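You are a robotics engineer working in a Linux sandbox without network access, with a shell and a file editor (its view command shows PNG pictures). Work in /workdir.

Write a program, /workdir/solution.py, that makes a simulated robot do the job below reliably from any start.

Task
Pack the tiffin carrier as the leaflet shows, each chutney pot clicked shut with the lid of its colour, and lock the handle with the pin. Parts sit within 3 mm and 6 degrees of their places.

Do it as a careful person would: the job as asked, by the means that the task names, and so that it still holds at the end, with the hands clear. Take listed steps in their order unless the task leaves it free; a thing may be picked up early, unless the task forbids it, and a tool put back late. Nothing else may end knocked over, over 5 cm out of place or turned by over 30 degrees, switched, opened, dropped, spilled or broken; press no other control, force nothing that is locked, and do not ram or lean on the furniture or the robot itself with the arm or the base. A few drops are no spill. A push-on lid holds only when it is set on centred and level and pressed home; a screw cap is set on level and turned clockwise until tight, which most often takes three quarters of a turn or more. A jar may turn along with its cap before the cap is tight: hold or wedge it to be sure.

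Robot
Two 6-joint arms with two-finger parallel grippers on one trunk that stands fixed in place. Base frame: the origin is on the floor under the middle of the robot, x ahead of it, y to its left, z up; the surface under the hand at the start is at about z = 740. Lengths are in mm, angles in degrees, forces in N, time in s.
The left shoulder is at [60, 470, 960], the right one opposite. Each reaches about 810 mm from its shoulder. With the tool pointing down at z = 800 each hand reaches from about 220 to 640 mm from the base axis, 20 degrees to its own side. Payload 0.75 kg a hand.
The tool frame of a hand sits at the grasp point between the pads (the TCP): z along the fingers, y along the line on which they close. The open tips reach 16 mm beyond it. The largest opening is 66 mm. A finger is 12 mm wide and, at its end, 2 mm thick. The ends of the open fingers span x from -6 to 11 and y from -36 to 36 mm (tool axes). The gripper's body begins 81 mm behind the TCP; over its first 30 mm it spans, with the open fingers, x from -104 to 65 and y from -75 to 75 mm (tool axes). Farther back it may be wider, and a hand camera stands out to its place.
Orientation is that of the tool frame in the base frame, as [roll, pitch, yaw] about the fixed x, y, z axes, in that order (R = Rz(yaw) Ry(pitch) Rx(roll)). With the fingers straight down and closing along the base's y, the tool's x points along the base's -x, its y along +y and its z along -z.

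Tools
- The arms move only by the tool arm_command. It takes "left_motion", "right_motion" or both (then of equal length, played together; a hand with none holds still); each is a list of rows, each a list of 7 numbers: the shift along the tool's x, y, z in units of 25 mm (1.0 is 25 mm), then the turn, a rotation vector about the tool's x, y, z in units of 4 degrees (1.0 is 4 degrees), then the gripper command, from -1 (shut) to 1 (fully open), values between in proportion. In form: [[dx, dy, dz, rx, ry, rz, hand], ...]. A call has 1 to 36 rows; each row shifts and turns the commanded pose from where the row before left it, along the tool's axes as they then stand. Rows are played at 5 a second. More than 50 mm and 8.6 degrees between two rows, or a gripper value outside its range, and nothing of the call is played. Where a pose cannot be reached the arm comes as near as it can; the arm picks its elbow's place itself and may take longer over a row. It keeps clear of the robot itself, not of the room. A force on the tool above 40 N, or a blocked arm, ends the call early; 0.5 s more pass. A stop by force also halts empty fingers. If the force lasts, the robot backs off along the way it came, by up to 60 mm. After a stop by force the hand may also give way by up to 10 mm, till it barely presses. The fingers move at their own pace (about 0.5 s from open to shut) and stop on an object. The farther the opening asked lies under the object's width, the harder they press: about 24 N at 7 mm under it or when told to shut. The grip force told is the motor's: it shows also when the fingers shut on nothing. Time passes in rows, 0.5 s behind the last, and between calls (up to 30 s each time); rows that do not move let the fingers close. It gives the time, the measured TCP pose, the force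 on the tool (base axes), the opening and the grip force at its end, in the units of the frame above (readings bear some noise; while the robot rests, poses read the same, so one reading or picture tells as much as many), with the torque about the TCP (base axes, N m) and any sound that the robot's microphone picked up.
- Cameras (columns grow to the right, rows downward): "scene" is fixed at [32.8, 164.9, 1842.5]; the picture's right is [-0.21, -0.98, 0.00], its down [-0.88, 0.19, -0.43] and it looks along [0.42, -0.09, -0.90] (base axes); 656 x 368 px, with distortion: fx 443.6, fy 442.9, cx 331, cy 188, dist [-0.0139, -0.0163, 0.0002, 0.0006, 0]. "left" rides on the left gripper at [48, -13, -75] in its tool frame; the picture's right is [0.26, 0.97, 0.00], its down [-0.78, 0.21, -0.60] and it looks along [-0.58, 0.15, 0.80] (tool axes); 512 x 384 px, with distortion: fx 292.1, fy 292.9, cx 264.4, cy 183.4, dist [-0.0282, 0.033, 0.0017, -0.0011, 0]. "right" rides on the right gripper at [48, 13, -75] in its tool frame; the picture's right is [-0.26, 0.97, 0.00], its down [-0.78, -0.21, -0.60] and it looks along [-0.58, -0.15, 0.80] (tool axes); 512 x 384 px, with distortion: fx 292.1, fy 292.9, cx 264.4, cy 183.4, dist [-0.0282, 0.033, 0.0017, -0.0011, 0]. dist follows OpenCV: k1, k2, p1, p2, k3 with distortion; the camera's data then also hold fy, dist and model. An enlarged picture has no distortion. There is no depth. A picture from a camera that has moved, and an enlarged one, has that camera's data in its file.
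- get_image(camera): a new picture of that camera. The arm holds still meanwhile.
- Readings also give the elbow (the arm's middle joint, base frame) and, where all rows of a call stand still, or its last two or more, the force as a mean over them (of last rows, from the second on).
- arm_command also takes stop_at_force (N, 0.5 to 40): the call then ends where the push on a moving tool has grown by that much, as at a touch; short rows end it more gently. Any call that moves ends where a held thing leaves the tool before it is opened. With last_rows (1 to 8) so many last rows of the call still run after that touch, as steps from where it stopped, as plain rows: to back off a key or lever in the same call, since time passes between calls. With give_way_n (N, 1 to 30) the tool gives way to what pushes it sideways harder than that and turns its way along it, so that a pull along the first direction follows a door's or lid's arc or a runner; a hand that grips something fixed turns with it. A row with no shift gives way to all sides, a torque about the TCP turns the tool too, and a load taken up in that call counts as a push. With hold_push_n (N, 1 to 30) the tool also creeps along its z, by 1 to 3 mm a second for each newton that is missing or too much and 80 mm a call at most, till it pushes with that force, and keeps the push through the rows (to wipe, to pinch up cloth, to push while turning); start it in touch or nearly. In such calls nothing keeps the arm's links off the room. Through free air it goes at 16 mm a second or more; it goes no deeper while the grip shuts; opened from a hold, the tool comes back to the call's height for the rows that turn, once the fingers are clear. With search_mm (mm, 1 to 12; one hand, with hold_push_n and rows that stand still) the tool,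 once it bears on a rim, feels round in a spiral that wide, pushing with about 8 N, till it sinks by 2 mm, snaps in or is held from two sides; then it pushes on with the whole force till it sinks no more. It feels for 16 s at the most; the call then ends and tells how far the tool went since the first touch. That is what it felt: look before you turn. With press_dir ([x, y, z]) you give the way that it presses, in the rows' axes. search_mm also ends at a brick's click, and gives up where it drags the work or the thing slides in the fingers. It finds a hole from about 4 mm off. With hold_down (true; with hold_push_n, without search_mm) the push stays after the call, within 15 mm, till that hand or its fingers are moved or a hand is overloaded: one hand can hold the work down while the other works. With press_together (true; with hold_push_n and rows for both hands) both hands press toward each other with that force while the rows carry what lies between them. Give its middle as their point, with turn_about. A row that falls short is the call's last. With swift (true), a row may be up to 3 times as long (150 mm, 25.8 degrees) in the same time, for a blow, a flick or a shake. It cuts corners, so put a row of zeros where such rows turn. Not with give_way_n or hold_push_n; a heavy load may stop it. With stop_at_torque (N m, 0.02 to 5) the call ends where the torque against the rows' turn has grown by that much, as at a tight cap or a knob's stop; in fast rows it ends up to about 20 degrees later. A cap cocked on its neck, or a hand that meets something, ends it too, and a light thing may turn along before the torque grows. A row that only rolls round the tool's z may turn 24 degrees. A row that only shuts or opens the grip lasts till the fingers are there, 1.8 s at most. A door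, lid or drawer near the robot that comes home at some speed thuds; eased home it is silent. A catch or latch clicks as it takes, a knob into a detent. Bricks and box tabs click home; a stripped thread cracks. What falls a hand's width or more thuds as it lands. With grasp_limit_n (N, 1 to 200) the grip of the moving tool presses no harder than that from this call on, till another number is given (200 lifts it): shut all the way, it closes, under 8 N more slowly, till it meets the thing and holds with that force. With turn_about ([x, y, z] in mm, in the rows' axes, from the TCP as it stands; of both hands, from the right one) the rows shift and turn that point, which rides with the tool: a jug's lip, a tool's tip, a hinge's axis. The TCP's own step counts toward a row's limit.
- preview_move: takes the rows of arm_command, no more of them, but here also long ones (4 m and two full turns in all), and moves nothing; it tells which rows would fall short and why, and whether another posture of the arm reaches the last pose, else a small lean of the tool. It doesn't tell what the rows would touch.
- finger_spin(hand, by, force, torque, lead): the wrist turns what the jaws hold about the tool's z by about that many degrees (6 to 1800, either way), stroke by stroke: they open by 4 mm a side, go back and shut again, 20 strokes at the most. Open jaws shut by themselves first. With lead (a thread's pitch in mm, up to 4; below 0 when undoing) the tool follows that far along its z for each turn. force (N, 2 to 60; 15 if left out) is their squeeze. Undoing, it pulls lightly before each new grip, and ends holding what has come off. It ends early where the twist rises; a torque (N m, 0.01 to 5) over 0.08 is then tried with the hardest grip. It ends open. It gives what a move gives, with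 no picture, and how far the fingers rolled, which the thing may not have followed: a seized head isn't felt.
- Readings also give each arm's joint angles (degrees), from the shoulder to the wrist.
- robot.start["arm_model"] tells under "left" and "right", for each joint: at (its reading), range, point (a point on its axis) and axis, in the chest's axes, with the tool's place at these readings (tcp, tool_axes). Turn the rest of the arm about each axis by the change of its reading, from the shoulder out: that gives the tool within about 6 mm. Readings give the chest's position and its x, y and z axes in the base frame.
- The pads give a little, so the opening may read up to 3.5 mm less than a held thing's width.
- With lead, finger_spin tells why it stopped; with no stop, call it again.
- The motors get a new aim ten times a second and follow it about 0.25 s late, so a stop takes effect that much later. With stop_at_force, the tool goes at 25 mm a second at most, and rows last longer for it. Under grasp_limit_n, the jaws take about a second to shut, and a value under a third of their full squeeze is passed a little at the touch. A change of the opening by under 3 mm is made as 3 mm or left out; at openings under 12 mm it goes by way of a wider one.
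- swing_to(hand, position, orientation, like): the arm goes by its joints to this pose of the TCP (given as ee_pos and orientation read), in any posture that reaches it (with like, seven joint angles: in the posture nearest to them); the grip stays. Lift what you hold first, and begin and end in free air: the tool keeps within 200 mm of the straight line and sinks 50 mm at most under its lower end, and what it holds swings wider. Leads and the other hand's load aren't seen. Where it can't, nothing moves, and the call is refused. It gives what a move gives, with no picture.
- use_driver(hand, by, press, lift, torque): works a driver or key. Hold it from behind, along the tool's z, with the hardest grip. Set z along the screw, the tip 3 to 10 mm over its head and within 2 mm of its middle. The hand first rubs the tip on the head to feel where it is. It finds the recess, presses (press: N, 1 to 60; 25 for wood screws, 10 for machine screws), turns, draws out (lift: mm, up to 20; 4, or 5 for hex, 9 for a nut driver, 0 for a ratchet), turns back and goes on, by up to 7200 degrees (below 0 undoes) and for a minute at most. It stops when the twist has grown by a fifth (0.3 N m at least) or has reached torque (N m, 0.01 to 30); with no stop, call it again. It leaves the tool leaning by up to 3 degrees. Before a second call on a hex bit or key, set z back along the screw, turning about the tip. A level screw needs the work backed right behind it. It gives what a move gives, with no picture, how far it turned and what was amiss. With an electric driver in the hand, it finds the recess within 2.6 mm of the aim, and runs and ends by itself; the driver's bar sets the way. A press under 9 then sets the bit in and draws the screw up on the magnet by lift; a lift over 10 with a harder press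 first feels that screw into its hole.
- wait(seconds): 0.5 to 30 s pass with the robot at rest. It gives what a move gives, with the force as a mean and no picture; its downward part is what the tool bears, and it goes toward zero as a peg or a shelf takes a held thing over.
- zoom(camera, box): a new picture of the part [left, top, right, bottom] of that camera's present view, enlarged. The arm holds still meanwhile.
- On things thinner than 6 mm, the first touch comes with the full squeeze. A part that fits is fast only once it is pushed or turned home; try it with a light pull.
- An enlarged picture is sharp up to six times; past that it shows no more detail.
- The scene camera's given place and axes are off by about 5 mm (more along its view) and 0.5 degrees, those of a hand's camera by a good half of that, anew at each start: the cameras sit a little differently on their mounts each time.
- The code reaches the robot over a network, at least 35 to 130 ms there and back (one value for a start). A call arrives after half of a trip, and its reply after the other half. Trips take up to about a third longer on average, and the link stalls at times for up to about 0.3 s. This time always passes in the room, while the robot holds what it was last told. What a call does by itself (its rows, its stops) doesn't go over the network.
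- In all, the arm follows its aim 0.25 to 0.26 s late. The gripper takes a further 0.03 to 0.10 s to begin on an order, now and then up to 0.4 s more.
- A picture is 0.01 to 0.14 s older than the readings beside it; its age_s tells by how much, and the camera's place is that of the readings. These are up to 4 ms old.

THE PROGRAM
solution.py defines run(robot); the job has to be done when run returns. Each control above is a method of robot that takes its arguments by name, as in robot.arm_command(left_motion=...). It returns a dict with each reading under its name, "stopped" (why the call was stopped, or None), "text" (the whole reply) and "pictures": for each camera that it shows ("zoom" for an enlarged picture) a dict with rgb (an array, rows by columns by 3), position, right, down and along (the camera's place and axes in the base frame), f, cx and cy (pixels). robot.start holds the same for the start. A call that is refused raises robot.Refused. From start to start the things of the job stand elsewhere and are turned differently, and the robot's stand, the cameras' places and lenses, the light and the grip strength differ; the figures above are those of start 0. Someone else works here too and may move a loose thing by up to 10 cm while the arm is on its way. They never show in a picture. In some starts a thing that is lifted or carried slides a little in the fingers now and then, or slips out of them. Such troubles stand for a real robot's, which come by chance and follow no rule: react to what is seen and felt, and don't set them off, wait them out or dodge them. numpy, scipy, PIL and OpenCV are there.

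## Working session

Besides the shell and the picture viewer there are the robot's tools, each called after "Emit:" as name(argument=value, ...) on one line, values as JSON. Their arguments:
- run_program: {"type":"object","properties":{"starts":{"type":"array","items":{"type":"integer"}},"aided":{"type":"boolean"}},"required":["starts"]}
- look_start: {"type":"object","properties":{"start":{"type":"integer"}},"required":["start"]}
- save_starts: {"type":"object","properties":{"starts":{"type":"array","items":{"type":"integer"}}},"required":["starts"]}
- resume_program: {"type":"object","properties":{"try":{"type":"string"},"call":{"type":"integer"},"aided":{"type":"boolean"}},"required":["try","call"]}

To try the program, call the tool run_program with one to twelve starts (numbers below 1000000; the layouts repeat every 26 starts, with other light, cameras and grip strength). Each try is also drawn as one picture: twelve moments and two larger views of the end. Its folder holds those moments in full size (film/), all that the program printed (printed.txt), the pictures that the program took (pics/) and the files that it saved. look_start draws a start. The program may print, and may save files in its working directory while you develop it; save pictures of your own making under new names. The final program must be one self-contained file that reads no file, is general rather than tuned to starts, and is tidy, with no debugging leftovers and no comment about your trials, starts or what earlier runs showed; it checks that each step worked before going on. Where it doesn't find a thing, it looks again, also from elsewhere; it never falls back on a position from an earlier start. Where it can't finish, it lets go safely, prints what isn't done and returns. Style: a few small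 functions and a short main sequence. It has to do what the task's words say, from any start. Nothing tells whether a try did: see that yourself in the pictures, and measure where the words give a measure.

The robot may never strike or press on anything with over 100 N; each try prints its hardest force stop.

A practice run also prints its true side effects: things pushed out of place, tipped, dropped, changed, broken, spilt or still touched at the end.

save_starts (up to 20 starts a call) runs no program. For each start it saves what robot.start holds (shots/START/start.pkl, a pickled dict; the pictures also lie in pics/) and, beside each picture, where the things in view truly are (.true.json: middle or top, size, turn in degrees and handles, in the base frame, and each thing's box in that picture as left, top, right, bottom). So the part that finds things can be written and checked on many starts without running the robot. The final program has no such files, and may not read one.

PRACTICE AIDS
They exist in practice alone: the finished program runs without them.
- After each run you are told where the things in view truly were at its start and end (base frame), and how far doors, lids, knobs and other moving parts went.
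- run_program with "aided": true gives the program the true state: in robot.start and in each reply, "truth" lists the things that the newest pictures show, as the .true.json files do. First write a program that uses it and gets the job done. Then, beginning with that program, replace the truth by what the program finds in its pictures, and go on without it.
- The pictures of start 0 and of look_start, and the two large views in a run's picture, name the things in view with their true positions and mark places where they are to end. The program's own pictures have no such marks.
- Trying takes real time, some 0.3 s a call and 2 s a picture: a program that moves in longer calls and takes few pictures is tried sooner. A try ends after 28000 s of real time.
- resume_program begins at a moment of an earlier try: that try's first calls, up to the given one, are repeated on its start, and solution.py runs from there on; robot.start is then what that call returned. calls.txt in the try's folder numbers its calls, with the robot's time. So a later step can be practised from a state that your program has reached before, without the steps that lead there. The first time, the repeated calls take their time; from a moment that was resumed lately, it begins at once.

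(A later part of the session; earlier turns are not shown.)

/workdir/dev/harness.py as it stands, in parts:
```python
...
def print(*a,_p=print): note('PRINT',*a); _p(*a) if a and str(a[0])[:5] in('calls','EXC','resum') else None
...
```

```bash
cd /workdir && cat src/e_fit.py src/f_world.py
```

```text
# ---------------------------------------------------------------- finding and fitting

def outline(view, points, T):
    """Points along a convex piece's outline in a view, with their pixels and outward normals."""
    uv = view.project(carry(T, points))
    k = cv2.convexHull(uv.astype(np.float32), returnPoints=False)[:, 0]
    k = np.r_[k, k[0]]
    sides = np.diff(uv[k], axis=0)
    run = np.r_[0, np.cumsum(np.linalg.norm(sides, axis=1))]
    n = int(np.clip(run[-1] / 4, 12, 100))
    at = (np.arange(n) + 0.5) * run[-1] / n
    P = np.column_stack([np.interp(at, run, points[k, axis]) for axis in range(3)])
    along = unit(sides[np.minimum(np.searchsorted(run, at, "right"), len(sides)) - 1])
    return P, view.project(carry(T, P)), np.column_stack([along[:, 1], -along[:, 0]])


def edge_profiles(view, points, cue, T, s, wide):
    """Across a convex piece's outline, at these offsets: how strong an edge is, and how like the piece's own."""
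    P, uv, normal = outline(view, points, T)
    at = lambda d: view.sample(uv[:, None] + normal[:, None] * (s + d)[:, None])
    (within, clear_within), (beyond, clear_beyond) = at(-wide), at(wide)
    if cue == "any":
        likely = np.linalg.norm(np.log(within + 20) - np.log(beyond + 20), axis=2) / 0.3
    else:
        likely = (likeness(within, cue) - likeness(beyond, cue)) / 0.7
    return P, uv, normal, np.linalg.norm(at(0.5)[0] - at(-0.5)[0], axis=2), likely * clear_within * clear_beyond


def ridge_profiles(view, points, width, T, s):
    """The same across a bright level strip of this width, such as the top of a steel rim."""
    ahead = unit(np.gradient(points, axis=0))
    uv, on, beside = (view.project(carry(T, points + d)) for d in (0, ahead, np.cross(Z, ahead) * width / 2))
    normal = unit(on - uv)[:, ::-1] * [1, -1]
    half = np.maximum(abs(np.sum((beside - uv) * normal, 1, keepdims=True)), 1.0)
    samples = [view.sample(uv[:, None] + normal[:, None] * (s + side * (half + d))[..., None]) for d in (-0.8, 0.8) for side in (1, -1)]
    white = np.log([np.minimum(colours[..., 1], colours[..., 2]) + 20 for colours, _ in samples])
    strength = np.sqrt(np.maximum(white[:2] - white[2:], 0).prod(0))
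    return points, uv, normal, strength, strength / 0.1 * samples[2][1] * samples[3][1]


def edge_marks(view, shape, T, reach, plain=True):
    """For each outline point in sight: the point, the edge's pixel, the normal, the edge's offset in mm
    and whether there is a likely edge within reach at all. Pieces without a colour cue count if plain."""
    mm = view.pixel(carry(T, shape.middle))
    far = max(reach / mm, 1.5)
    step = max(0.5, far / 24)
    s = np.arange(-round(far / step), round(far / step) + 1) * step
    marks = [np.zeros((0, 9))]
    for points, cue in [piece for piece in shape.pieces if plain or piece[1] != "any"]:
        if isinstance(cue, str):
            P, uv, normal, strength, likely = edge_profiles(view, points, cue, T, s, 1.5 if cue == "any" else max(2, 0.5 / mm))
        else:
            P, uv, normal, strength, likely = ridge_profiles(view, points, cue, T, s)
        likely = np.clip(likely, 0, 1)
        k = np.argmax((np.sqrt(strength) * likely * np.exp(-(s / far) ** 2))[:, 1:-1], 1) + 1
        rows = np.arange(len(k))
        low, peak, high = (strength[rows, k + d] for d in (-1, 0, 1))
        offset = s[k] + step * np.clip((low - high) / np.minimum(2 * (low - 2 * peak + high), -1e-3), -1, 1)
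        found = likely[rows, k] > 0.3
        marks.append(np.column_stack([P, uv + normal * offset[:, None], normal, offset * mm, found])[view.sample(uv)[1]])
    return np.vstack(marks)


def mark_misses(view, T, marks):
    """By how many pixels the outline at pose T misses these edge marks."""
    return np.sum((view.project(carry(T, marks[:, :3])) - marks[:, 3:5]) * marks[:, 5:7], axis=1)


def nudge(T, x, about):
    return about @ shift(x[:3]) @ turn(x[3:]) @ inv(about) @ T


def views_of(views, shape, T, most=8):
    """Those views that show this place best."""
    point = carry(T, shape.middle)
    seen = [view for view in views if view.sample(view.project(point[None]))[1][0]]
    return sorted(seen, key=lambda view: view.pixel(point) / unit(view.eye - point)[2] ** 2)[:most]


def support(views, shape, T):
    """The share of the outline in sight that has an edge right on it; 0 if too little is in sight."""
    hits = []
    for view in views:
        near = 2 * shape.slack + max(0.25, 0.7 * view.pixel(carry(T, shape.middle)))
        marks = edge_marks(view, shape, T, min(2.0, 2 * near), shape.pieces[0][1] == "any")
        hits += list(marks[:, 8] * (abs(marks[:, 7]) < near))
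    return np.mean(hits) if len(hits) >= 15 else 0.0


def fit(views, shape, T, sigma=None, about=None, reach=8.0):
    """The pose near T at which the shape's outline lies on the pictures' edges, and its support.

    sigma tells how free the pose is along and about the axes of the frame about (by default the part's own).
    """
    sigma = shape.freedom if sigma is None else np.array(sigma, float)
    about = T if about is None else about
    x = np.zeros(6)
    for reach in np.geomspace(reach, 1.0, 6) if views else ():
        now = nudge(T, x, about)
        seen = [(view, view.pixel(carry(now, shape.middle)), edge_marks(view, shape, now, reach, reach <= 2.2)) for view in views]
        seen = [(view, mm, marks[marks[:, 8] > 0]) for view, mm, marks in seen]

        def misses(x):
            moved = nudge(T, x, about)
            return np.concatenate([mark_misses(view, moved, marks) * mm / np.hypot(shape.slack, 0.4 * mm)
                                   for view, mm, marks in seen])

        x = solve(misses, x, sigma, [1.5 * reach] * 2, trust=0.3 * reach)
    return nudge(T, x, about), support(views, shape, nudge(T, x, about))


def plan_view(views, cue, xs, ys, z, steep=8, doubt=1e-3):
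    """The mean likeness of each point of a level grid over the views, the steep ones counting most."""
    grid = np.dstack([*np.meshgrid(xs, ys, indexing="ij"), np.full((len(xs), len(ys)), z)]).astype(np.float32)
    total, weight = np.zeros((2,) + grid.shape[:2], np.float32)
    for view in views:
        colours, clear = view.sample(view.project(grid))
        w = clear * unit(view.eye - grid)[..., 2] ** steep
        total += w * likeness(colours, cue)
        weight += w
    return total / np.maximum(weight, doubt)


def stencil(shape, yaw, step):
    """A filter that answers to the shape's outline from above: plus just inside it, minus just outside."""
    cue, half = shape.pieces[0][1], int((np.linalg.norm(shape.corners[:, :2], axis=1).max() + 8) / step)
    cover = np.zeros((16 * half + 8,) * 2, np.uint8)
    for points, _ in shape.pieces:
        if abs(points[:, 2].mean() - shape.pieces[0][0][:, 2].mean()) < 5:
            flat = carry(turn(Z * yaw), points)[:, 1::-1] * 8 / step + 8 * half + 4
            cv2.fillConvexPoly(cover, cv2.convexHull(flat.astype(np.int32)), 255)
    cover = cv2.resize(cover.astype(np.float32), (2 * half + 1,) * 2, interpolation=cv2.INTER_AREA)
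    kernel = cv2.GaussianBlur(cover, (0, 0), 1.0 / step) - cv2.GaussianBlur(cover, (0, 0), 4.0 / step)
    return 2 * kernel / abs(kernel).sum()


def find(views, shape, low, high, count, z=None):
    """Up to count fitted poses of the shape between these corners of the table, each with its support."""
    step, z, fine, shape = 2.0, TABLE + shape.rest if z is None else z, shape, shape.rough
    xs, ys = (np.arange(a - shape.size, b + shape.size, step) for a, b in zip(low, high))
    image = plan_view(views, shape.pieces[0][1], xs, ys, z + shape.pieces[0][0][:, 2].mean())
    best, yaws = np.zeros((2,) + image.shape, np.float32)
    for yaw in np.arange(0, max(shape.period, 1), 150 / shape.size):
        answer = cv2.filter2D(image, -1, stencil(shape, yaw, step), borderType=cv2.BORDER_REPLICATE)
        yaws[answer > best], best = yaw, np.maximum(best, answer)
    found = []
    for _ in range(count):
        i, j = np.unravel_index(best.argmax(), best.shape)
        T = upright([xs[i], ys[j], z], yaws[i, j])
        for model in dict.fromkeys([shape, fine]):
            T, share = fit(views_of(views, shape, T), model, T, reach=6.0)
        found.append((T, share))
        cv2.circle(best, (int(j), int(i)), int(0.8 * shape.size / step), 0.0, -1)
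    return sorted(found, key=lambda pair: -pair[1])


# ---------------------------------------------------------------- the table and what is on it

SURVEY = [(-50, 25, 50, -10, 110, -100), (-10, 15, 95, -60, 90, -60), (-65, 10, 80, 10, 90, -50), (-65, 5, 90, 15, 85, -15),
          (-65, 10, 90, 50, 80, 50), (-65, 5, 105, 65, 45, 100), (-65, -5, 100, 35, 45, 115), (-55, 35, 55, 40, 95, 140),
          (-55, 35, 45, 50, 90, 135), (15, 25, 65, 15, 105, 130), (25, 0, 100, -5, 65, 100), (45, -20, 115, -15, 105, 65),
          (45, -10, 125, -55, 85, -20), (25, -10, 120, -60, 65, -30), (40, -5, 115, -60, 75, -80), (25, 25, 70, -55, 70, -110)]
PARK = (20, -35, 120, 0, 90, 0)
AREA = (220, -480), (800, 720)
LEAFLET_SLOPE = 1.75
PLATFORM = beads(10, box(span(130, 208, 13), span(-640, 640, 13), [826]))
KIT = [CARRIER, *TINS, LID, HANDLE, PIN, *[LADDOO] * 4, *[ROLL] * 3, *[POTS["green"]] * 2, POTS["red"], *[CAPS["green"]] * 2, CAPS["red"]]


class Thing:
    """A part of the kit. Its pose is None while it is not found."""

    def __init__(self, shape):
        self.shape, self.name, self.pose, self.home = shape, shape.name, None, None
        self.packed, self.troubles, self.corrections = shape is CARRIER, 0, 0

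    def body(self):
        return carry_beads(self.pose, self.shape.body)


class World:
    """Both arms, the parts of the kit, and everything else as spheres to keep clear of."""

    def __init__(self, robot):
        self.arms = self.packer, self.helper = Arm(robot, "left"), Arm(robot, "right")
        self.things = [Thing(shape) for shape in KIT]
        self.carrier, self.clutter, self.ground = self.things[0], PLATFORM, np.zeros((0, 3))
        self.swerves = itertools.cycle([0, 0, 5, 5, -5, -5])

    def of(self, shape):
        return [thing for thing in self.things if thing.shape is shape]

    def obstacles(self, *but):
        return np.vstack([self.clutter] + [thing.body() for thing in self.things if thing not in but and thing.pose is not None])

    def taken(self):
        return [carry(thing.pose, thing.shape.middle) for thing in self.things if thing.pose is not None]

    def stack(self):
        """The carrier and all that lies in it."""
        held = [arm.load for arm in self.arms]
        return [thing for thing in self.things if thing.pose is not None and thing not in held and inside(self, thing.pose)]

    def top(self):
        """The uppermost of the carrier, the tins in it and their lid."""
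        return [thing for thing in self.stack() if thing in self.things[:5]][-1]

    def move_stack(self, thing, pose):
        """Moves the carrier and all that lies in it, so that this one of them is at this pose."""
        change = pose @ inv(thing.pose)
        for other in self.stack():
            other.pose = change @ other.pose


def inside(world, pose, radius=70):
    return np.linalg.norm((pose - world.carrier.pose)[:2, 3]) < radius


def convincing(shape, share):
    return share > (0.55 if shape.pieces[0][1] in ("green", "red", "food", "warm") else 0.4)


def candidates(views, shape, count, taken, area=AREA, z=None):
    """Up to count convincing poses of the shape that are not where another thing is."""
    poses = []
    for T, share in find(views, shape, *area, 2 * count + 4, z):
        middle, knobs = carry(T, shape.middle), [piece for piece in shape.pieces if piece[1] == "black"]
        if knobs and support(views_of(views, shape, T), Shape("knob", knobs, slack=0.4), T) < 0.25:
            continue
        if convincing(shape, share) and all(np.linalg.norm((middle - other)[:2]) > 22 for other in taken):
            poses.append(T)
            taken = taken + [middle]
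    return poses[:count]


def turn_to_posts(views, T):
    """The pose of a carrier whose base is at T, turned so that its uprights match the pictures."""
    views = views_of(views, POSTS, T, 6)
    T = max((upright(T[:3, 3], yaw) for yaw in np.arange(0, 180, 1.0)), key=lambda T: support(views, POSTS, T))
    return fit(views, CARRIER, T, reach=2.0)[0]


def identify(world, views):
    """Gives every thing without a pose one from these views, if it can be found."""
    if world.carrier.pose is None:
        for T in candidates(views, BASE, 1, world.taken()):
            world.carrier.pose = turn_to_posts(views, T)
    tins = [(thing, inside) for thing, inside in zip(world.things[1:], INSIDES) if thing.pose is None]
    poses = candidates(views, TIN, len(tins), world.taken()) if tins else []
    fits = [[fit(views_of(views, TIN, T), thing.shape, T, reach=4.0)[0] for T in poses] for thing, _ in tins]
    match = [support(views_of(views, TIN, T), inside, T) for (_, inside), row in zip(tins, fits) for T in row]
    for i, j in zip(*linear_sum_assignment(-np.reshape(match, (len(tins), len(poses))))):
        tins[i][0].pose = fits[i][j]
    for shape in dict.fromkeys(KIT[4:]):
        missing = [thing for thing in world.of(shape) if thing.pose is None]
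        for thing, T in zip(missing, candidates(views, shape, len(missing), world.taken()) if missing else []):
            thing.pose = T


def refine(world, views, pairs):
    """Fits the calibration and all poses together to the features and the outlines, with the table level."""
    things = [thing for thing in world.things if thing.pose is not None]
    flat = [thing.shape in (CARRIER, LID, *TINS) for thing in things]
    sigma = np.array([thing.shape.freedom for thing in things])
    sigma[flat, 2] = 0.4
    for _ in range(2):
        seen = [[(view, marks[marks[:, 8] > 0]) for view in views_of(views, thing.shape, thing.pose, 12)
                 for marks in [edge_marks(view, thing.shape, thing.pose, 2.0)]] for thing in things]
        for thing in itertools.compress(things, flat):
            thing.pose[2, 3] = TABLE
        poses = lambda x: [nudge(thing.pose, d, thing.pose) for thing, d in zip(things, x.reshape(-1, 6))]

        def misses(x):
            return np.concatenate([epipolar_misses(views, pairs)] + [
                mark_misses(view, T, marks) * 0.25 / (thing.shape.slack + 0.2)
                for thing, T, sights in zip(things, poses(x), seen) for view, marks in sights])

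        for thing, T in zip(things, poses(calibrate(world.arms, views, misses, [2.0, 0.7, 0.5], sigma.ravel()))):
            thing.pose = T


def map_clutter(world, views):
    """Maps the bare table, and the heights of what is not of the kit: leaflets, the board, tall coloured things."""
    xs, ys = (np.arange(a - 80, b + 80, 6.0) for a, b in zip(*AREA))
    for view, thing in itertools.product(views, world.things):
        if thing.pose is not None:
            view.cover(carry(thing.pose, thing.shape.hull), 3.0)
    covered = plan_view(views, "steel", xs, ys, TABLE + 4) > 0.7
    paper = ndimage.binary_closing(covered & (plan_view(views, "paper", xs, ys, TABLE, 3) > 0.25), np.ones((5, 3)))
    paper = ndimage.binary_opening(paper & (xs > world.carrier.pose[0, 3])[:, None], np.ones((15, 5)))
    depth = np.cumsum(np.cumsum(paper, 0) > 0, 0) * 6.0
    heights = np.maximum(covered * 8.0, np.where(depth < 190, np.minimum(depth * LEAFLET_SLOPE, 280), 0))
    for z in range(50, 120, 10):
        tall = ndimage.binary_opening(plan_view(views, "vivid", xs, ys, TABLE + z, 1, 2.0) > 0.6, np.ones((3, 3)))
        heights[tall & (heights < z)] = z
    zs = np.arange(4, 280, 8.0)
    full = heights[..., None] > zs
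    skin = full & ~ndimage.binary_erosion(full, border_value=1)
    skin[..., 0] &= ~ndimage.binary_erosion(full[..., 0], iterations=2, border_value=1)
    stands = [carry_beads(upright([*thing.pose[:2, 3], TABLE], yaw_of(thing.pose)), STAND)
              for thing in world.of(HANDLE) + world.of(PIN) if thing.pose is not None]
    world.clutter = np.vstack([beads(4, box(xs, ys, TABLE + zs)[skin.ravel()]), *stands, PLATFORM])
    world.clutter[world.clutter[:, 2] > TABLE + 25, 3] = 9
    table = ndimage.binary_erosion(np.mean(plan_view(views, "warm", xs, ys, TABLE) > 0.5, axis=1) > 0.15, iterations=2)
    bare = (heights == 0) & table[:, None] & (ys > AREA[0][1]) & (ys < AREA[1][1])
    world.ground = box(xs, ys, [TABLE])[ndimage.binary_erosion(bare, iterations=4).ravel()]
```

```bash
cd /workdir && cat src/g_plan.py
```

```text
# ---------------------------------------------------------------- planning grips and ways

class Solid:
    """A convex body, held as planes that bound it."""

    def __init__(self, corners):
        self.corners, self.middle, self.half = corners, (corners.min(0) + corners.max(0)) / 2, np.ptp(corners, axis=0) / 2
        self.normals = np.vstack([np.unique(ConvexHull(corners).equations[:, :3].round(3), axis=0), ball(1, 70)])
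        self.offsets = (corners @ self.normals.T).max(0)

    def gap(self, points, radii, enough):
        """The least gap to these spheres (their middles as three rows), or enough if it is more."""
        off = abs(points - self.middle[:, None]) - self.half[:, None]
        near = np.maximum(np.maximum(off[0], off[1]), off[2]) < enough + radii
        return ((self.normals @ points[:, near] - self.offsets[:, None]).max(0) - radii[near]).min(initial=enough)


FINGER = Solid(np.vstack([box(xs, ys, [z]) for z, xs, ys in [
    (16, (-4, 8), (0, 2)), (-29.5, (-22, 23), (2.5, 21)), (-47, (-27.5, 27.5), (3.5, 26)), (-74, (-19, 19), (4, 26))]]))
BODY = [Solid(corners) for corners in (
    box([-20, 20], [-75, 75], [-98, -74]), box([-31, 31], [-50, 50], [-99, -95]), box([-38, 16], [-17, 17], [-131, -98]),
    np.vstack([box([x], [-21, 21], [z]) for x, z in [(-104, -96), (-114, -118), (-73, -136), (-38, -134), (-38, -115)]]),
    np.vstack([disc(27, -131, 12), can(42, -240, -185, 12)]))]
CAMERA = {side: Solid(np.vstack([ball(13, 30) + [53, -13 * side, -82], [[20, -5 * side, -98]]])) for side in (1, -1)}
DOWN = turn(Y * 180)


def room(arm, T, opening, obstacles, enough=12.0, load=None):
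    """The least gap between the hand at T, with its load, and the obstacles or the table.

    The fingers may come closer than the rest, so their gaps count for more.
    """
    points, radii = T[:3, :3].T @ (obstacles[:, :3] - T[:3, 3]).T, obstacles[:, 3]
    folded = np.array([points[0], abs(points[1]) - opening / 2, points[2]])
    tips = carry(T, box([-4, 8], [-opening / 2 - 2, opening / 2 + 2], [16]))[:, 2].min() - TABLE
    gap = min(enough, 3 * tips, 2 + 1.5 * FINGER.gap(folded, radii, (enough - 2) / 1.5))
    for solid in BODY + [CAMERA[arm.side]] + ([load] if load else []):
        if gap > -3:
            gap = solid.gap(points, radii, min(gap, (solid.corners @ T[2, :3]).min() + T[2, 3] - TABLE))
    return gap


def around(obstacles, point, radius):
    """Those obstacles that a hand working at this point may meet."""
    offsets = obstacles[:, :3] - point
    return obstacles[np.hypot(offsets[:, 0], offsets[:, 1]) < np.minimum(radius, 90 + 3 * (offsets[:, 2] + 10))]


class Grip:
    """A way to hold a part: the tool's pose in the part's frame, the width between the pads, the squeeze,
    the height from which the part is let go, and a cost for being awkward."""

    def __init__(self, contact, pad, lean, width, force, tilt=0.0, drop=0.0, cost=0.0, aside=0.0):
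        self.pose = contact @ turn(X * tilt) @ turn(Y * -lean) @ DOWN @ shift([-2 - aside, 0, -pad])
        self.width, self.force, self.drop = width, force, drop
        self.cost = cost + 0.1 * ((lean + 5) / 25) ** 2 + 0.05 * (tilt / 25) ** 2 + 0.03 * drop


@functools.cache
def grips_of(shape, use="pack"):
    """The ways to hold a part: to pack it, or to shift it on the table."""
    leans = range(-45, 56, 5) if use == "shift" else range(-30, 46, 5)
    if shape in TINS:
        return [Grip(turn(Z * side) @ shift([0, RIM - 1, RIM_HEIGHT - 19]) @ turn(Z * flip), 16, lean, 2, 200,
                     cost=abs(lean) / 100 + abs(side) / 300)
                for side in (-16, 0, 16) for flip in (0, 180) for lean in range(-30, 31, 5)]
    if shape is ROLL and use == "shift":
        return [Grip(shift(X * along), max(12, 8 + abs(tilt) / 5), lean, 25, 3, tilt, 1, abs(along) / 150)
                for along in (-20, -10, 0, 10, 20) for lean in leans[1::2] for tilt in range(-32, 33, 8)]
    if shape is LADDOO and use == "shift":
        return [Grip(np.eye(4), 12, lean, 33, 4.5, tilt, 1) for lean in leans for tilt in range(-20, 21, 10)]
    if shape is ROLL:
        return [Grip(shift(X * along), 13.5, lean, 25, 3, tilt, 5 + abs(tilt) / 4 + more, abs(along) / 150)
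                for along in range(-20, 21, 8) for lean in range(-24, 41, 8) for tilt in range(-42, 43, 6) for more in (0, 3, 6, 9)]
    if shape is LADDOO:
        return [Grip(np.eye(4), 13, lean, 33, 4.5, tilt, drop) for lean in leans for tilt in (-8, 0, 8) for drop in (1, 3, 5, 8)]
    if shape in POTS.values():
        return [Grip(shift(Z * z), 16, lean, 32, 10, cost=abs(z - 16) / 60) for lean in leans for z in (16, 20)]
    if shape in CAPS.values():
        return [Grip(shift(Z * (2.8 + abs(lean) / 25)), 16, lean, 36.5, 10, aside=np.clip(lean / 6, -3, 3)) for lean in leans]
    if shape is LID:
        return [Grip(shift(Z * (12 + abs(lean) / 15)), 16, lean, 35, 200) for lean in leans]
    if shape is HANDLE:
        return [Grip(shift(Z * 44), 10, lean, 18, 200, tilt) for lean in leans for tilt in range(-20, 21, 10)]
    return [Grip(shift(X * -91), 10, lean, 18, 200, cost=abs(lean - 15) / 40) for lean in range(-15, 56, 5)]


def alike(shape, pose):
    """The poses in which the part looks the same as in this one."""
    if shape is PIN:
        return [frame(pose[:3, 3], Z, pose[:3, 0]) @ turn(X * roll) for roll in sorted(range(-80, 81, 5), key=abs)]
    return [pose @ turn(Z * yaw) for yaw in range(0, 360, shape.period or 10)]


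def ways_out(world, shape, pose):
    """Lists of shifts that lead a part from this pose out into free air."""
    if not inside(world, pose):
        return [[Z * z for z in (0, 15, 40)]]
    if shape is PIN:
        return [[-pose[:3, 0] * x for x in (0, 25, 80, 170)]]
    top = world.carrier.pose[2, 3] + POST_TOP + 12 + shape.rest * shape.small - pose[2, 3]
    if not shape.small:
        return [[Z * z for z in (0, 15, (top + 15) / 2, top)]]
    across = world.carrier.pose[:3, 1] * -np.sign(world.carrier.pose[0, 1])
    return [[Z * z for z in (0, 15, 45)] + [Z * (45 + k * max(top - 45, 30)) + across * k * out for k in (0.3, 0.6, 1)]
            for out in (0, 60)]


def way_in(world, pose, grip, way_out):
    """The shifts by which the open hand comes to a part: along its fingers, or as the part leaves the carrier."""
    return way_out if inside(world, pose) else [-(pose @ grip.pose)[:3, 2] * z for z in (0, 20, 40, 60)]


def strain(q):
    """A cost for joints near their limits."""
    return (0.2 * np.exp((q[1] - 68) / 2) + 0.1 * np.exp((30 - q[2]) / 10) + 0.03 * (q[3] / 60) ** 2
            + 0.2 * np.exp((15 - q[4]) / 3) + 0.03 * (q[5] / 150) ** 2)


def rate(world, arm, thing, grip, pose, obstacles, picking, worst=2.5, spare=4.0):
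    """The least risk of using this grip at one of the poses that are like this one, that pose, and the way out."""
    best = worst, None, None
    for P in alike(thing.shape, pose):
        T = shift(Z * (0 if picking else grip.drop)) @ P @ grip.pose
        q = arm.joints(T, spare)
        if q is None:
            continue
        base = strain(q)
        gap, checks = grip.width + (9 if picking and not inside(world, P) else 4), []
        if picking and not inside(world, P):
            own = np.vstack([obstacles, carry_beads(P, thing.shape.body - [0, 0, 0, 4])])
            checks = list(zip(way_in(world, P, grip, None), [gap, gap, gap, WIDEST], [own] * 4))
        for way in ways_out(world, thing.shape, P):
            risk = base
            for offset, opening, near in checks + [(offset, gap, obstacles) for offset in way]:
                there = arm.joints(shift(offset) @ T, spare - 2)
                if there is None or abs(there - q).max() > 60:
                    break
                risk = max(risk, base + np.exp(-room(arm, shift(offset) @ T, opening, near) / 3) + 0.2 * np.exp((26 - there[2]) / 5))
                if risk >= best[0]:
                    break
            else:
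                best = risk, P, way
    return best


class Plan:
    """The least risky of these grips for taking a thing at one pose and setting it down at another."""

    def __init__(self, world, arm, thing, source, target, grips=None, worst=4.0):
        near_source, near_target = (around(world.obstacles(thing), P[:3, 3], 250) for P in (source, target))
        self.arm, self.risk, self.grip = arm, worst, None
        for grip in sorted(grips or grips_of(thing.shape), key=lambda grip: grip.cost):
            if grip.cost > self.risk - 0.05 or all(arm.joints(P @ grip.pose, 4.0) is None for P in alike(thing.shape, source)):
                continue
            risk, end, _ = rate(world, arm, thing, grip, target, near_target, False, min(2.5, self.risk - grip.cost))
            if end is not None:
                more, start, way = rate(world, arm, thing, grip, source, near_source, True, min(2.5, self.risk - grip.cost - risk))
                if start is not None:
                    self.risk, self.grip, self.source, self.way, self.target = grip.cost + risk + more, grip, start, way, target


def best_plan(world, thing, source, target):
    """The plan of the packing arm, or for the pin that of the arm which does it better."""
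    arms = world.arms if thing.shape is PIN else [world.packer]
    return min((Plan(world, arm, thing, source, target) for arm in arms), key=lambda plan: plan.risk)


def good_grips(world, arm, thing, target):
    """Grips of all slants that serve well for setting a thing down at this pose, and the risk of the best."""
    near, least, rated = around(world.obstacles(thing), target[:3, 3], 250), 2.5, {}
    for grip in sorted(grips_of(thing.shape), key=lambda grip: grip.cost):
        slant = tuple(np.round(4 * grip.pose[:2, 2]))
        worst = min(least + 0.6, rated.get(slant, [3.0])[0]) - grip.cost
        risk, end, _ = rate(world, arm, thing, grip, target, near, False, worst) if worst > 0.03 else (0, None, None)
        if end is not None:
            rated[slant], least = (risk + grip.cost, grip), min(least, risk + grip.cost)
    return [grip for risk, grip in rated.values() if risk < least + 0.6], least


def free_points(world, thing, arm):
    """Points of bare table with room for a thing, those first that lie best for this arm and the packing one."""
    gaps = cKDTree(world.obstacles(thing)[:, :2]).query(world.ground[:, :2])[0]
    far = np.max([np.linalg.norm((world.ground - one.shoulder)[:, :2], axis=1) for one in (arm, world.packer)], axis=0)
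    merit = np.minimum(gaps, max(55, thing.shape.size + 15)) - 0.25 * np.maximum(far, 480) - 1e3 * (gaps < 28)
    while True:
        yield (point := world.ground[merit.argmax()])
        merit[np.linalg.norm(world.ground - point, axis=1) < 25] = -np.inf


def free_spots(world, thing, arm, count):
    """Poses for a thing, clear of other things, at so many free points."""
    others, spots = world.obstacles(thing), []
    tree = cKDTree(others[:, :2])
    for point in itertools.islice(free_points(world, thing, arm), count):
        for yaw in range(0, max(thing.shape.period, 1), 15):
            pose = upright(point + Z * thing.shape.rest, yaw)
            body = carry_beads(pose, thing.shape.body)
            if (tree.query(body[:, :2])[0] - body[:, 3]).min() > 10:
                spots.append(pose)
    return spots


def plan_for(world, thing, target):
    """The next move that brings a thing toward its target: straight there, or to a spot where it can be taken better."""
    packer, loose = world.packer, grips_of(thing.shape, "shift")
    grips, least = good_grips(world, packer, thing, target)
    best = best_plan(world, thing, thing.pose, target)
    if best.grip and (best.risk < least + 0.5 or not thing.shape.small):
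        return best
    bound = best.risk - 0.4
    for arm in world.arms if grips else ():
        if not Plan(world, arm, thing, thing.pose, thing.pose, loose).grip:
            continue
        spots = free_spots(world, thing, arm, 8)
        onward = [Plan(world, packer, thing, pose, target, grips).risk for pose in spots]
        if min(onward, default=0) > bound and arm is not packer:
            onward = [2.0 + Plan(world, packer, thing, pose, pose, loose[::3]).risk / 4 for pose in spots]
        for risk, pose in sorted(zip(onward, spots), key=lambda pair: pair[0])[:12]:
            plan = Plan(world, arm, thing, thing.pose, pose, loose, min(4.0, 2 * (bound - risk)))
            if plan.grip:
                best, bound = plan, risk + plan.risk / 2 - 0.05
    if best.grip is None:
        raise Trouble(f"no grip reaches the {thing.name}")
    return best


def nearer(world, arm):
    """A shift, of well under 5 cm, by which the tin in this hand can draw a far carrier better into reach."""
    others, middle, tool = world.obstacles(world.carrier, arm.load), world.carrier.pose[:3, 3], arm.tool()
    shifts = sorted(box(span(-42, 42, 6), span(-42, 42, 6), [0]), key=lambda d: (
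        max(np.linalg.norm((middle + d - arm.shoulder)[:2]), 590) + 0.3 * np.linalg.norm(d)))
    free = lambda d: ((np.linalg.norm((others[:, :3] - middle - d)[:, :2], axis=1) - others[:, 3]).min() > 82
                      and room(arm, shift(d) @ tool, 12, others) > 8)
    return next(d for d in shifts if np.linalg.norm(d) < 10 or (np.linalg.norm(d) < 42 and free(d)))


def burden(arm):
    """What the hand holds, as a solid in the tool's frame."""
    return Solid(carry(arm.hold, arm.load.shape.hull)) if arm.load else None


def vantage(world, arm, point, distance, slant=Z, ray=None):
    """Joint readings, near the present ones, from which the camera sees this point from about that side.

    The point then lies just past the fingertips, or else on this ray from the camera, in the tool's axes;
    with a ray, only the steepness of the slant counts.
    """
    line, care = (arm.lens()[:3, :3] @ unit([0, -0.22, 1]), 1) if ray is None else (ray, 3 * Z)
    now, options = arm.tool(arm.wish), []
    for yaw, *lean in itertools.product(range(-180, 180, 30), range(-60, 61, 15), range(-60, 61, 15)):
        R = turn([*lean, 0]) @ turn(Z * (yaw + yaw_of(now))) @ turn(X * 180)
        T = shift(point - carry(R, arm.lens()[:3, 3] + distance * line)) @ R
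        q = arm.joints(T, 3.0)
        if q is not None:
            options.append((100 * np.linalg.norm(care * (carry(R, line) + unit(slant))) + 0.1 * np.linalg.norm(q - arm.wish), q))
    obstacles, load = world.obstacles(arm.load), burden(arm)
    for _, q in sorted(options, key=lambda pair: pair[0])[:60]:
        if room(arm, arm.tool(q), WIDEST, obstacles, 24.0, load) > 22:
            return q
    if distance > 400:
        raise Trouble(f"the {arm.name} hand finds no place to look from")
    return vantage(world, arm, point, distance + 30, slant, ray)


def raised(arm, q, z):
    """The joint readings with the tool lifted to this height, and drawn in as far as that needs."""
    T = arm.tool(q)
    inward = unit((arm.shoulder - T[:3, 3]) * [1, 1, 0])
    lifted = (arm.joints(shift(Z * max(z - T[2, 3], 0) + inward * d) @ T) for d in range(0, 240, 20))
    return next((p for p in lifted if p is not None and abs(p - q).max() < 90), q)


def levelled(arm, q):
    """Joint readings near q at which the load is upright."""
    T = arm.tool(q)
    p = arm.joints(spun(T, np.degrees(np.cross((T @ arm.hold)[:3, 2], Z))))
    return q if p is None or abs(p - q).max() > 30 else p


def route(world, arm, goal):
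    """Takes the hand to these joint readings by the lowest way that has room."""
    obstacles, load, best = world.obstacles(arm.load), burden(arm), (-np.inf, None)
    gap = lambda T: room(arm, T, arm.opening, around(obstacles, T[:3, 3] - Z * 70, 300), 30.0, load)
    ends = [(T[:3, 3], gap(T)) for T in (arm.tool(arm.wish), arm.tool(goal))]
    for z in (0, 840, 890, 940, 990, 1040, 1090):
        stops = [arm.wish, raised(arm, arm.wish, z), raised(arm, goal, z), goal]
        path = [q for a, b in zip(stops, stops[1:]) for q in np.linspace(a, b, int(abs(a - b).max() / 2.5) + 2)[1:]]
        if arm.load and arm.load.shape in POTS.values():
            path = [levelled(arm, q) for q in path[:-1]] + [goal]
        poses = [arm.tool(q) for q in path]
        spare = min(gap(T) - min(28, *(g + 0.15 * np.linalg.norm(T[:3, 3] - p) for p, g in ends)) for T in poses)
        best = max(best, (spare, path), key=lambda pair: pair[0])
        if spare > -3:
            break
    arm.travel(*best[1])
```

```bash
cd /workdir && mkdir -p bak/v9 && cp src/*.py bak/v9/ && cat dev/e1.py && cat dev/e2.py && cat dev/mk.sh && cat dev/sub.py
```

```text
_plan_for=plan_for
def plan_for(w,th,target):
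    p=_plan_for(w,th,target); G=p.grip.pose
    note('PLAN',th.name,p.arm.name,p.risk,f'l{np.degrees(np.arcsin(-G[2,0])):.0f} t{np.degrees(np.arcsin(G[2,1])):.0f} d{p.grip.drop:.0f}',th.pose[:3,3],'->',p.target[:3,3]); return p
_press=Arm.press
def press(self,n):
    T=self.tool(); _press(self,n); note('  press',n,self.snapped,(self.tool()-T)[:3,3])
Arm.press=press
_lower=lower
def lower(arm,T,brink,play,along):
    n=ROBOT.n
    try: _lower(arm,T,brink,play,along)
    finally: note('  lower calls',ROBOT.n-n,(arm.tool()-T)[:3,3])
_push_pin=push_pin
def push_pin(arm,T,stroke):
    n=ROBOT.n; ok=_push_pin(arm,T,stroke); note('  push_pin',ok,'calls',ROBOT.n-n,'miss',arm.miss(),'tip',arm.miss(carry(arm.hold,TIP.middle))); return ok
_coax=coax
def coax(w,a,th,tg): note('COAX',th.name,(inv(tg.pose())@th.pose)[:3,3]); _coax(w,a,th,tg)
_slide=slide
def slide(w,p,th,tg): note('SLIDE',th.name,(inv(tg.pose())@th.pose)[:3,3]); _slide(w,p,th,tg)
_nearer=nearer
def nearer(w,a): d=_nearer(w,a); note('  nearer',d); return d
_take=take
def take(w,plan,th): _take(w,plan,th); plan.arm.resync(); checkpoint(w,'holding '+th.name)
_find_again=find_again
def find_again(w,th):
    _find_again(w,th); note('FOUND',th.name,None if th.pose is None else th.pose[:3,3],[(t['centre'],t['tilt']) for t in ROBOT.last.get('truth') or [] if tname(th) in t['name']])
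def tname(th): return {'green pot':'green chutney pot','red pot':'red chutney pot','green lid':'green','red lid':'red','three-well tin':'three well'}.get(th.name,th.name)
_inspect=inspect
def inspect(w,arm,th,tg):
    n=len(LOG['fits'])
    try: _inspect(w,arm,th,tg)
    finally:
        T=ROBOT.last.get('truth') or []; C=[t for t in T if t['name']=='tiffin carrier']; tr=[]
        for t in T if C else []:
            d=carry(inv(upright([*C[0]['centre'][:2],740],C[0]['yaw']%180)),t['centre'])
            if np.linalg.norm(d-carry(inv(w.carrier.pose)@tg.pose(),th.shape.middle))<15 and tname(th) in t['name']: tr.append((d.round().tolist(),(t['yaw']-C[0]['yaw']+90)%180-90 if th.shape.period else '',t['tilt']))
        for f in [f for f in LOG['fits'][n:] if f['name']==th.name and th.pose is not None][:1]:
            off=inv(tg.pose())@th.pose; note('SEEN',th.name,off[:3,3],twist(off),f['share'],'misfit',misfit(th,tg),'in carrier',(inv(w.carrier.pose)@th.pose)[:2,3],tr)
def experiment(w,tag):
    if not tag: survey(w); checkpoint(w,'survey'); note('MISSING',[t.name for t in w.things if t.pose is None])
    WATCH[0]=True; done=sum(t.packed for t in w.things)-1
    for k,(shape,tg) in enumerate(leaflet(w)):
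        if k<done: continue
        for a in w.arms:
            if a.load:
                th=a.load; (insert_pin if shape is PIN else put)(w,a,tg); th.pose=tg.pose(); finish(w,a,th,tg); break
        if sum(t.packed for t in w.things)-1<=k: pack(w,shape,tg)
        w.packer.resync(); checkpoint(w,shape.name); dump()
    for a in w.arms: park(w,a)
    note('DONE',ROBOT.last.get('time_s'))
_plan_for=plan_for
def plan_for(w,th,target):
    p=_plan_for(w,th,target); G=p.grip.pose
    note('PLAN',th.name,p.arm.name,p.risk,f'l{np.degrees(np.arcsin(-G[2,0])):.0f} t{np.degrees(np.arcsin(G[2,1])):.0f} d{p.grip.drop:.0f}',th.pose[:3,3],'->',p.target[:3,3]); return p
_press=Arm.press
def press(self,n):
    T=self.tool(); _press(self,n); note('  press',n,self.snapped,(self.tool()-T)[:3,3])
Arm.press=press
_lower=lower
def lower(arm,T,brink,play,along):
    n=ROBOT.n
    try: _lower(arm,T,brink,play,along)
    finally: note('  lower calls',ROBOT.n-n,(arm.tool()-T)[:3,3])
_push_pin=push_pin
def push_pin(arm,T,stroke):
    n=ROBOT.n; ok=_push_pin(arm,T,stroke); note('  push_pin',ok,'calls',ROBOT.n-n,'miss',arm.miss(),'tip',arm.miss(carry(arm.hold,TIP.middle))); return ok
_coax=coax
def coax(w,a,th,tg): note('COAX',th.name,(inv(tg.pose())@th.pose)[:3,3]); _coax(w,a,th,tg)
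_slide=slide
def slide(w,p,th,tg): note('SLIDE',th.name,(inv(tg.pose())@th.pose)[:3,3]); _slide(w,p,th,tg)
_nearer=nearer
def nearer(w,a): d=_nearer(w,a); note('  nearer',d); return d
_take=take
def take(w,plan,th): _take(w,plan,th); plan.arm.resync(); checkpoint(w,'holding '+th.name)
_find_again=find_again
def find_again(w,th):
    _find_again(w,th); note('FOUND',th.name,None if th.pose is None else th.pose[:3,3],[(t['centre'],t['tilt']) for t in ROBOT.last.get('truth') or [] if tname(th) in t['name']])
def tname(th): return {'green pot':'green chutney pot','red pot':'red chutney pot','green lid':'green','red lid':'red','three-well tin':'three well'}.get(th.name,th.name)
_inspect=inspect
def inspect(w,arm,th,tg):
    n=len(LOG['fits'])
    try: _inspect(w,arm,th,tg)
    finally:
        T=ROBOT.last.get('truth') or []; C=[t for t in T if t['name']=='tiffin carrier']; tr=[]
        for t in T if C else []:
            d=carry(inv(upright([*C[0]['centre'][:2],740],C[0]['yaw']%180)),t['centre'])
            if np.linalg.norm(d-carry(inv(w.carrier.pose)@tg.pose(),th.shape.middle))<15 and tname(th) in t['name']: tr.append((d.round().tolist(),(t['yaw']-C[0]['yaw']+90)%180-90 if th.shape.period else '',t['tilt']))
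        for f in [f for f in LOG['fits'][n:] if f['name']==th.name and th.pose is not None][:1]:
            off=inv(tg.pose())@th.pose; note('SEEN',th.name,off[:3,3],twist(off),f['share'],'misfit',misfit(th,tg),'in carrier',(inv(w.carrier.pose)@th.pose)[:2,3],tr)
def experiment(w,tag):
    survey(w); checkpoint(w,'survey'); WATCH[0]=True; steps=list(leaflet(w)); a=w.packer; C,rib,_,qu=w.things[:4]
    def trials(shape,tg,offs):
        pack(w,shape,tg); th=[t for t in w.of(shape) if t.packed][-1]
        for o in offs:
            t2=Target(shift([*o,0])@tg.place,tg.base,tg.carrier)
            try: coax(w,a,th,t2); inspect(w,a,th,t2)
            except Trouble as e: print(e); empty_hand(w,a)
            dump()
    pack(w,*steps[0]); trials(*steps[2],[(3,0),(0,0),(0,-2),(0,0),(-3,1.5),(0,0)])
    pack(w,TINS[2],Target(shift(Z*PITCH),rib,C)); trials(*steps[12],[(-2.5,-2.5),(0,0),(3,0),(0,0),(2,3),(0,0)])
    th=w.of(PIN)[0]; tg=steps[-1][1]; p=plan_for(w,th,tg.pose()); park(w,w.helper if p.arm is a else a); take(w,p,th); insert_pin(w,p.arm,tg); th.pose=tg.pose()
    park(w,w.helper if p.arm is a else a); inspect(w,p.arm,th,tg)
    for a in w.arms: park(w,a)
    note('DONE',ROBOT.last.get('time_s'))
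#!/bin/bash
cd /workdir; cat src/[a-y]_*.py dev/harness.py "$@" > solution.py; python3 -m py_compile solution.py
def sub(path,*pairs):
    p='/workdir/src/'+path; s=open(p).read()
    for a,b in pairs:
        assert s.count(a)==1,(s.count(a),a); s=s.replace(a,b)
    open(p,'w').write(s)
def span_(path,start,end,new):
    p='/workdir/src/'+path; s=open(p).read(); a=s.index(start); b=s.index(end,a+1) if end else len(s)
    open(p,'w').write(s[:a]+new+s[b:])
```

```bash
cd /workdir && cat dev/harness.py && cat dev/t13.py && cat dev/n.py && ls -d runs/* tries/* 2>/dev/null | tail -30; ls
```

```text
# ================================================================ DEV
import pickle, time, os
np.set_printoptions(suppress=True, precision=1, linewidth=200)
LOG=dict(fits=[],moves=[],notes=[])
class Count:
    def __init__(s,r): s.r=r; s.n=0; s.start=r.start; s.Refused=r.Refused; s.last=r.start
    def __getattr__(s,k):
        f=getattr(s.r,k)
        def g(**kw):
            s.n+=1; out=f(**kw)
            if 'time_s' in out and 'left_ee_pos' in out: s.last=out
            for l in out['text'].split('\n'):
                if any(a in l.lower() for a in ('heard',)): note('  SOUND',l[:150],[k for k in out if 'sound' in k])
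            return out
        return g
def note(*a):
    t=' '.join(f'{x:.2f}' if isinstance(x,float) else str(x) for x in a); LOG['notes'].append(f'[{ROBOT.n+BASE_CALL}] '+t)
def state(w):
    k=lambda t: None if t is None else w.things.index(t)
    return dict(cal=[a.calibration for a in w.arms],things=[(t.pose,t.packed) for t in w.things],clutter=w.clutter,ground=w.ground,homes=[t.home for t in w.things],
      arms=[dict(wish=a.wish,command=a.command,bias=a.bias,jaws=a.jaws,hold=a.hold,way=a.way,plan=None if a.plan is None else dict(source=a.plan.source,way=a.plan.way,grip=a.plan.grip.__dict__),load=k(a.load)) for a in w.arms])
def restore(w,s):
    for a,c,d in zip(w.arms,s['cal'],s['arms']):
        a.calibration=c; a.__dict__.update(d); a.load=None if d['load'] is None else w.things[d['load']]
        if d['plan']: a.plan=Plan.__new__(Plan); a.plan.__dict__.update(d['plan']); a.plan.arm=a; a.plan.grip=Grip.__new__(Grip); a.plan.grip.__dict__.update(d['plan']['grip'])
    for t,(p,k) in zip(w.things,s['things']): t.pose,t.packed=p,k
    w.clutter,w.ground=s['clutter'],s['ground']
    for t,h in zip(w.things,s.get('homes',[])): t.home=h
def checkpoint(w,tag):
    s=state(w); s['tag']=tag; s['call']=ROBOT.n+BASE_CALL; s['key']=key(ROBOT.last)
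    pickle.dump(s,open(f'ck_{ROBOT.n+BASE_CALL:04d}.pkl','wb')); note('checkpoint',tag,'t',ROBOT.last.get('time_s'))
def key(r): return np.r_[r['left_ee_pos'],r['right_ee_pos'],r['time_s']] if 'left_ee_pos' in r else np.zeros(7)
def resumed(w):
    global BASE_CALL
    if ROBOT.start['time_s']<1: return None
    import glob
    best=min(((np.abs(s['key']-key(ROBOT.start)).sum(),f) for f in sorted(glob.glob('/workdir/runs/*/ck_*.pkl'))[-1500:] for s in [pickle.load(open(f,'rb'))]),key=lambda p:p[0])
    s=pickle.load(open(best[1],'rb')); restore(w,s); BASE_CALL=s['call']; print('resumed',s['tag'],round(best[0],1)); return s['tag']
BASE_CALL=0; WATCH=[False]
def packview(w):
    if not hasattr(w,'jpg'): w.jpg=cv2.imencode('.jpg',w.rgb,[cv2.IMWRITE_JPEG_QUALITY,96,cv2.IMWRITE_JPEG_SAMPLING_FACTOR,cv2.IMWRITE_JPEG_SAMPLING_FACTOR_444])[1]
    return {k:v for k,v in w.__dict__.items() if k not in('arm','smooth','clear','rgb')}|dict(clear=cv2.imencode('.png',np.uint8(w.clear>0.5))[1],side=w.arm.side,tool=w.arm.tool(w.q))
_look=Arm.look
def look(self,*a):
    v=_look(self,*a); packview(v); return v
Arm.look=look
_fit=fit
def fit(views,shape,T,sigma=None,about=None,reach=8.0):
    out=_fit(views,shape,T,sigma,about,reach)
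    if WATCH[0] and len(views)<=3 and sigma is not None:
        LOG['fits'].append(dict(n=ROBOT.n+BASE_CALL,views=[packview(w) for w in views],name=shape.name,pieces=shape.pieces,slack=shape.slack,T0=T,T=out[0],share=out[1],sigma=sigma,about=about))
        A=T if about is None else about; d=inv(A)@out[0]@inv(T)@A
        note(f'  fit#{len(LOG["fits"])-1}',shape.name,'hand' if about is not None else '',out[1],(out[0]-T)[:3,3] if about is None else d[:3,3],twist(d))
    return out
_follow=Arm.follow
def follow(self,path,dither=0.0,**o):
    try: _follow(self,path,dither,**o)
    finally: LOG['moves'].append(dict(n=ROBOT.n+BASE_CALL,side=self.side,wish=self.wish,q=self.q,cmd=self.command,bias=self.bias,rows=len(path),dither=float(np.max(dither)),miss=self.miss(),load=self.load.name if self.load else None,force=self.reply[self.name+'_contact_force'],torque=self.reply[self.name+'_wrist_torque']))
Arm.follow=follow
_jaws=Arm.set_jaws
def set_jaws(self,opening,force=200.0):
    m=self.miss(); _jaws(self,opening,force); note('  jaws',float(opening),'->',float(self.opening),'F',float(self.reply[self.name+'_finger_force']),'miss',m,self.miss())
Arm.set_jaws=set_jaws
def truth_of(name):
    return [t for t in (ROBOT.last.get('truth') or []) if name.replace('-',' ').split()[0] in t['name']]
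def dump():
    pickle.dump(LOG,open('log.pkl','wb')); open('notes.txt','w').write('\n'.join(LOG['notes'])+'\n')
def print(*a,_p=print): note('PRINT',*a); _p(*a) if a and str(a[0])[:5] in('calls','EXC','resum') else None
def run(robot):
    global ROBOT
    ROBOT=Count(robot); w=World(ROBOT); t=time.time()
    try: experiment(w,resumed(w))
    except Exception as e:
        import traceback; print('EXC',e if isinstance(e,Trouble) else traceback.format_exc()[-500:])
    finally: dump(); print(f'calls {ROBOT.n} real {time.time()-t:.0f} cpu {time.process_time():.0f}')
exec(open('/workdir/dev/h.py').read())
def desc(p):
    G=p.grip.pose; return f'{p.arm.name[0]}{p.risk:.2f} l{np.degrees(np.arcsin(-G[2,0])):.0f} t{np.degrees(np.arcsin(G[2,1])):.0f} d{p.grip.drop:.0f}'
if __name__=='__main__':
  for st in map(int,sys.argv[1:]):
    w=layout(st); C=w.carrier.pose; out=[]; t=time.time()
    for shape,tg in leaflet(w):
        th=min((x for x in w.of(shape) if not x.packed),key=lambda x:np.linalg.norm(x.pose[:3,3]-w.packer.shoulder))
        target=tg.pose(); o=th.name[:3]+th.name[-3]+':'
        for k in range(4):
            try: p=plan_for(w,th,target)
            except Trouble as e: o+=' FAIL'; break
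            o+=' '+desc(p); th.pose=p.target
            if p.target is target: break
            o+=f'>{p.target[0,3]:.0f},{p.target[1,3]:.0f}'
        if shape is TINS[0]:
            a=w.packer; a.load=th; a.q=a.joints(target@p.grip.pose,-5) if a.joints(target@p.grip.pose,-5) is not None else a.joints(target@turn(Z*180)@p.grip.pose,-5); d=nearer(w,a); a.load=None; o+=f' pull{d[:2].round()}'; w.carrier.pose=shift(d)@w.carrier.pose; target=tg.pose()
        th.pose=target; th.packed=True; out.append(o)
    print('start',st,C[:2,3].round(),f'{time.time()-t:.0f}s',' | '.join(o for o in out if os.environ.get('ALL') or 'FAIL' in o or 'pull' in o or o.count('>')>1 or max(map(float,re.findall(r'[lr](\d\.\d\d)',o)))>(1.1 if 'che' in o else 0.7)),flush=True)
# usage: n.py run from to [regex]: notes with runs of fits collapsed to the best
import sys,re
a,b=int(sys.argv[2]),int(sys.argv[3]); pat=sys.argv[4] if len(sys.argv)>4 else '.'; out=[]
for l in open(f'/workdir/runs/{sys.argv[1]}/notes.txt'):
    m=re.match(r'\[(\d+)\]',l)
    if not m or not a<=int(m[1])<=b or 'checkpoint' in l or 'jaws 66' in l: continue
    f=re.match(r'(\[\d+\])\s+fit#\d+ (.*?) (\d\.\d\d) ',l); l=re.sub(r' +',' ',l.strip()).replace('; the commanded pose is now the measured one','')
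    if f and out and out[-1][0]==f.group(1,2):
        out[-1][3]+=1
        if f[3]>out[-1][1]: out[-1][1:3]=f[3],l
    else: out.append([f and f.group(1,2),f and f[3],l,1])
for _,_,l,n in out:
    if re.search(pat,l): print(l[:170]+(f' x{n}' if n>1 else ''))
runs/019_start5
runs/020_start1
runs/021_start1
runs/022_start0
runs/022_start12
runs/022_start2
runs/022_start3
runs/022_start6
runs/022_start7
runs/022_start8
runs/022_start9
runs/023_start0
runs/023_start12
runs/023_start2
runs/023_start3
runs/023_start6
runs/023_start7
runs/023_start8
runs/023_start9
runs/024_start3
runs/025_start1
runs/025_start10
runs/025_start11
runs/025_start12
runs/025_start3
runs/025_start4
runs/025_start5
runs/025_start6
runs/026_start11
runs/026_start5
__pycache__
bak
dev
pics
runs
shots
solution.py
src
start0
tmp
```

```bash
cd /workdir && grep -h "SEEN laddoo" runs/02[235]_*/notes.txt | sed -E 's/ +/ /g' | awk '{print}' | python3 -c "
import sys,re,numpy as np
v=[]
for l in sys.stdin:
    m=re.search(r'misfit (\S+)',l); v.append(float(m[1]))
v=np.array(v); print(len(v), np.sort(v).round(2))
"; grep -h "SEEN cheela" runs/02[235]_*/notes.txt | python3 -c "
import sys,re,numpy as np
v=[]
for l in sys.stdin:
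    m=re.search(r'misfit (\S+)',l); v.append(float(m[1]))
v=np.array(v); print(len(v), np.sort(v).round(2))
"; grep -h "PLAN laddoo" runs/02[235]_*/notes.txt | grep -o ' d[0-9]* ' | sort | uniq -c
```

```text
65 [0.08 0.17 0.18 0.18 0.22 0.23 0.24 0.25 0.25 0.26 0.26 0.27 0.27 0.28
 0.29 0.3  0.31 0.35 0.38 0.39 0.4  0.4  0.42 0.44 0.45 0.46 0.48 0.48
 0.49 0.51 0.51 0.53 0.54 0.56 0.56 0.56 0.57 0.57 0.62 0.67 0.68 0.69
 0.7  0.71 0.74 0.78 0.79 0.79 0.8  0.8  0.86 0.91 0.93 0.94 0.98 0.99
 1.   1.03 1.05 1.09 1.15 1.21 1.23 1.62 1.8 ]
57 [0.17 0.18 0.2  0.26 0.32 0.33 0.33 0.35 0.38 0.38 0.38 0.41 0.42 0.42
 0.42 0.42 0.43 0.46 0.47 0.49 0.5  0.51 0.51 0.52 0.53 0.55 0.57 0.6
 0.62 0.62 0.62 0.62 0.63 0.66 0.67 0.71 0.73 0.75 0.8  0.8  0.91 0.91
 0.92 0.97 0.98 1.03 1.14 1.15 1.23 1.28 1.42 1.48 1.81 1.95 1.96 2.
 2.05]
     49  d1 
     25  d4 
      6  d5 
     11  d7 
     22  d8 
```

```bash
cd /workdir && python3 - <<'E'
import re,glob,numpy as np,collections
for nm in ('laddoo','cheela'):
  D=collections.defaultdict(list)
  for f in sorted(glob.glob('runs/02[2356]_*/notes.txt')):
    p=None
    for l in open(f):
        if 'PLAN '+nm in l: p=re.search(r'(\d\.\d\d) l(-?\d+) t(-?\d+) d(\d+)',l).groups()
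        if 'SEEN '+nm in l and p:
            m=re.search(r'misfit (\S+)',l); D[int(p[3])].append(float(m[1])); p=None
  for d in sorted(D): print(nm,d,len(D[d]),np.round(np.mean(D[d]),2),np.sort(D[d])[-5:])
E
```

```text
laddoo 4 19 0.45 [0.57 0.68 0.94 1.03 1.15]
laddoo 5 6 0.49 [0.3  0.51 0.56 0.56 0.79]
laddoo 7 11 0.53 [0.54 0.62 0.69 0.86 0.93]
laddoo 8 23 0.69 [0.99 1.   1.09 1.23 1.35]
cheela 11 1 0.38 [0.38]
cheela 12 15 0.55 [0.62 0.63 0.75 0.91 1.15]
cheela 14 26 0.66 [0.97 1.03 1.23 1.28 1.42]
cheela 16 6 0.62 [0.52 0.57 0.62 0.66 0.91]
cheela 17 1 0.26 [0.26]
```

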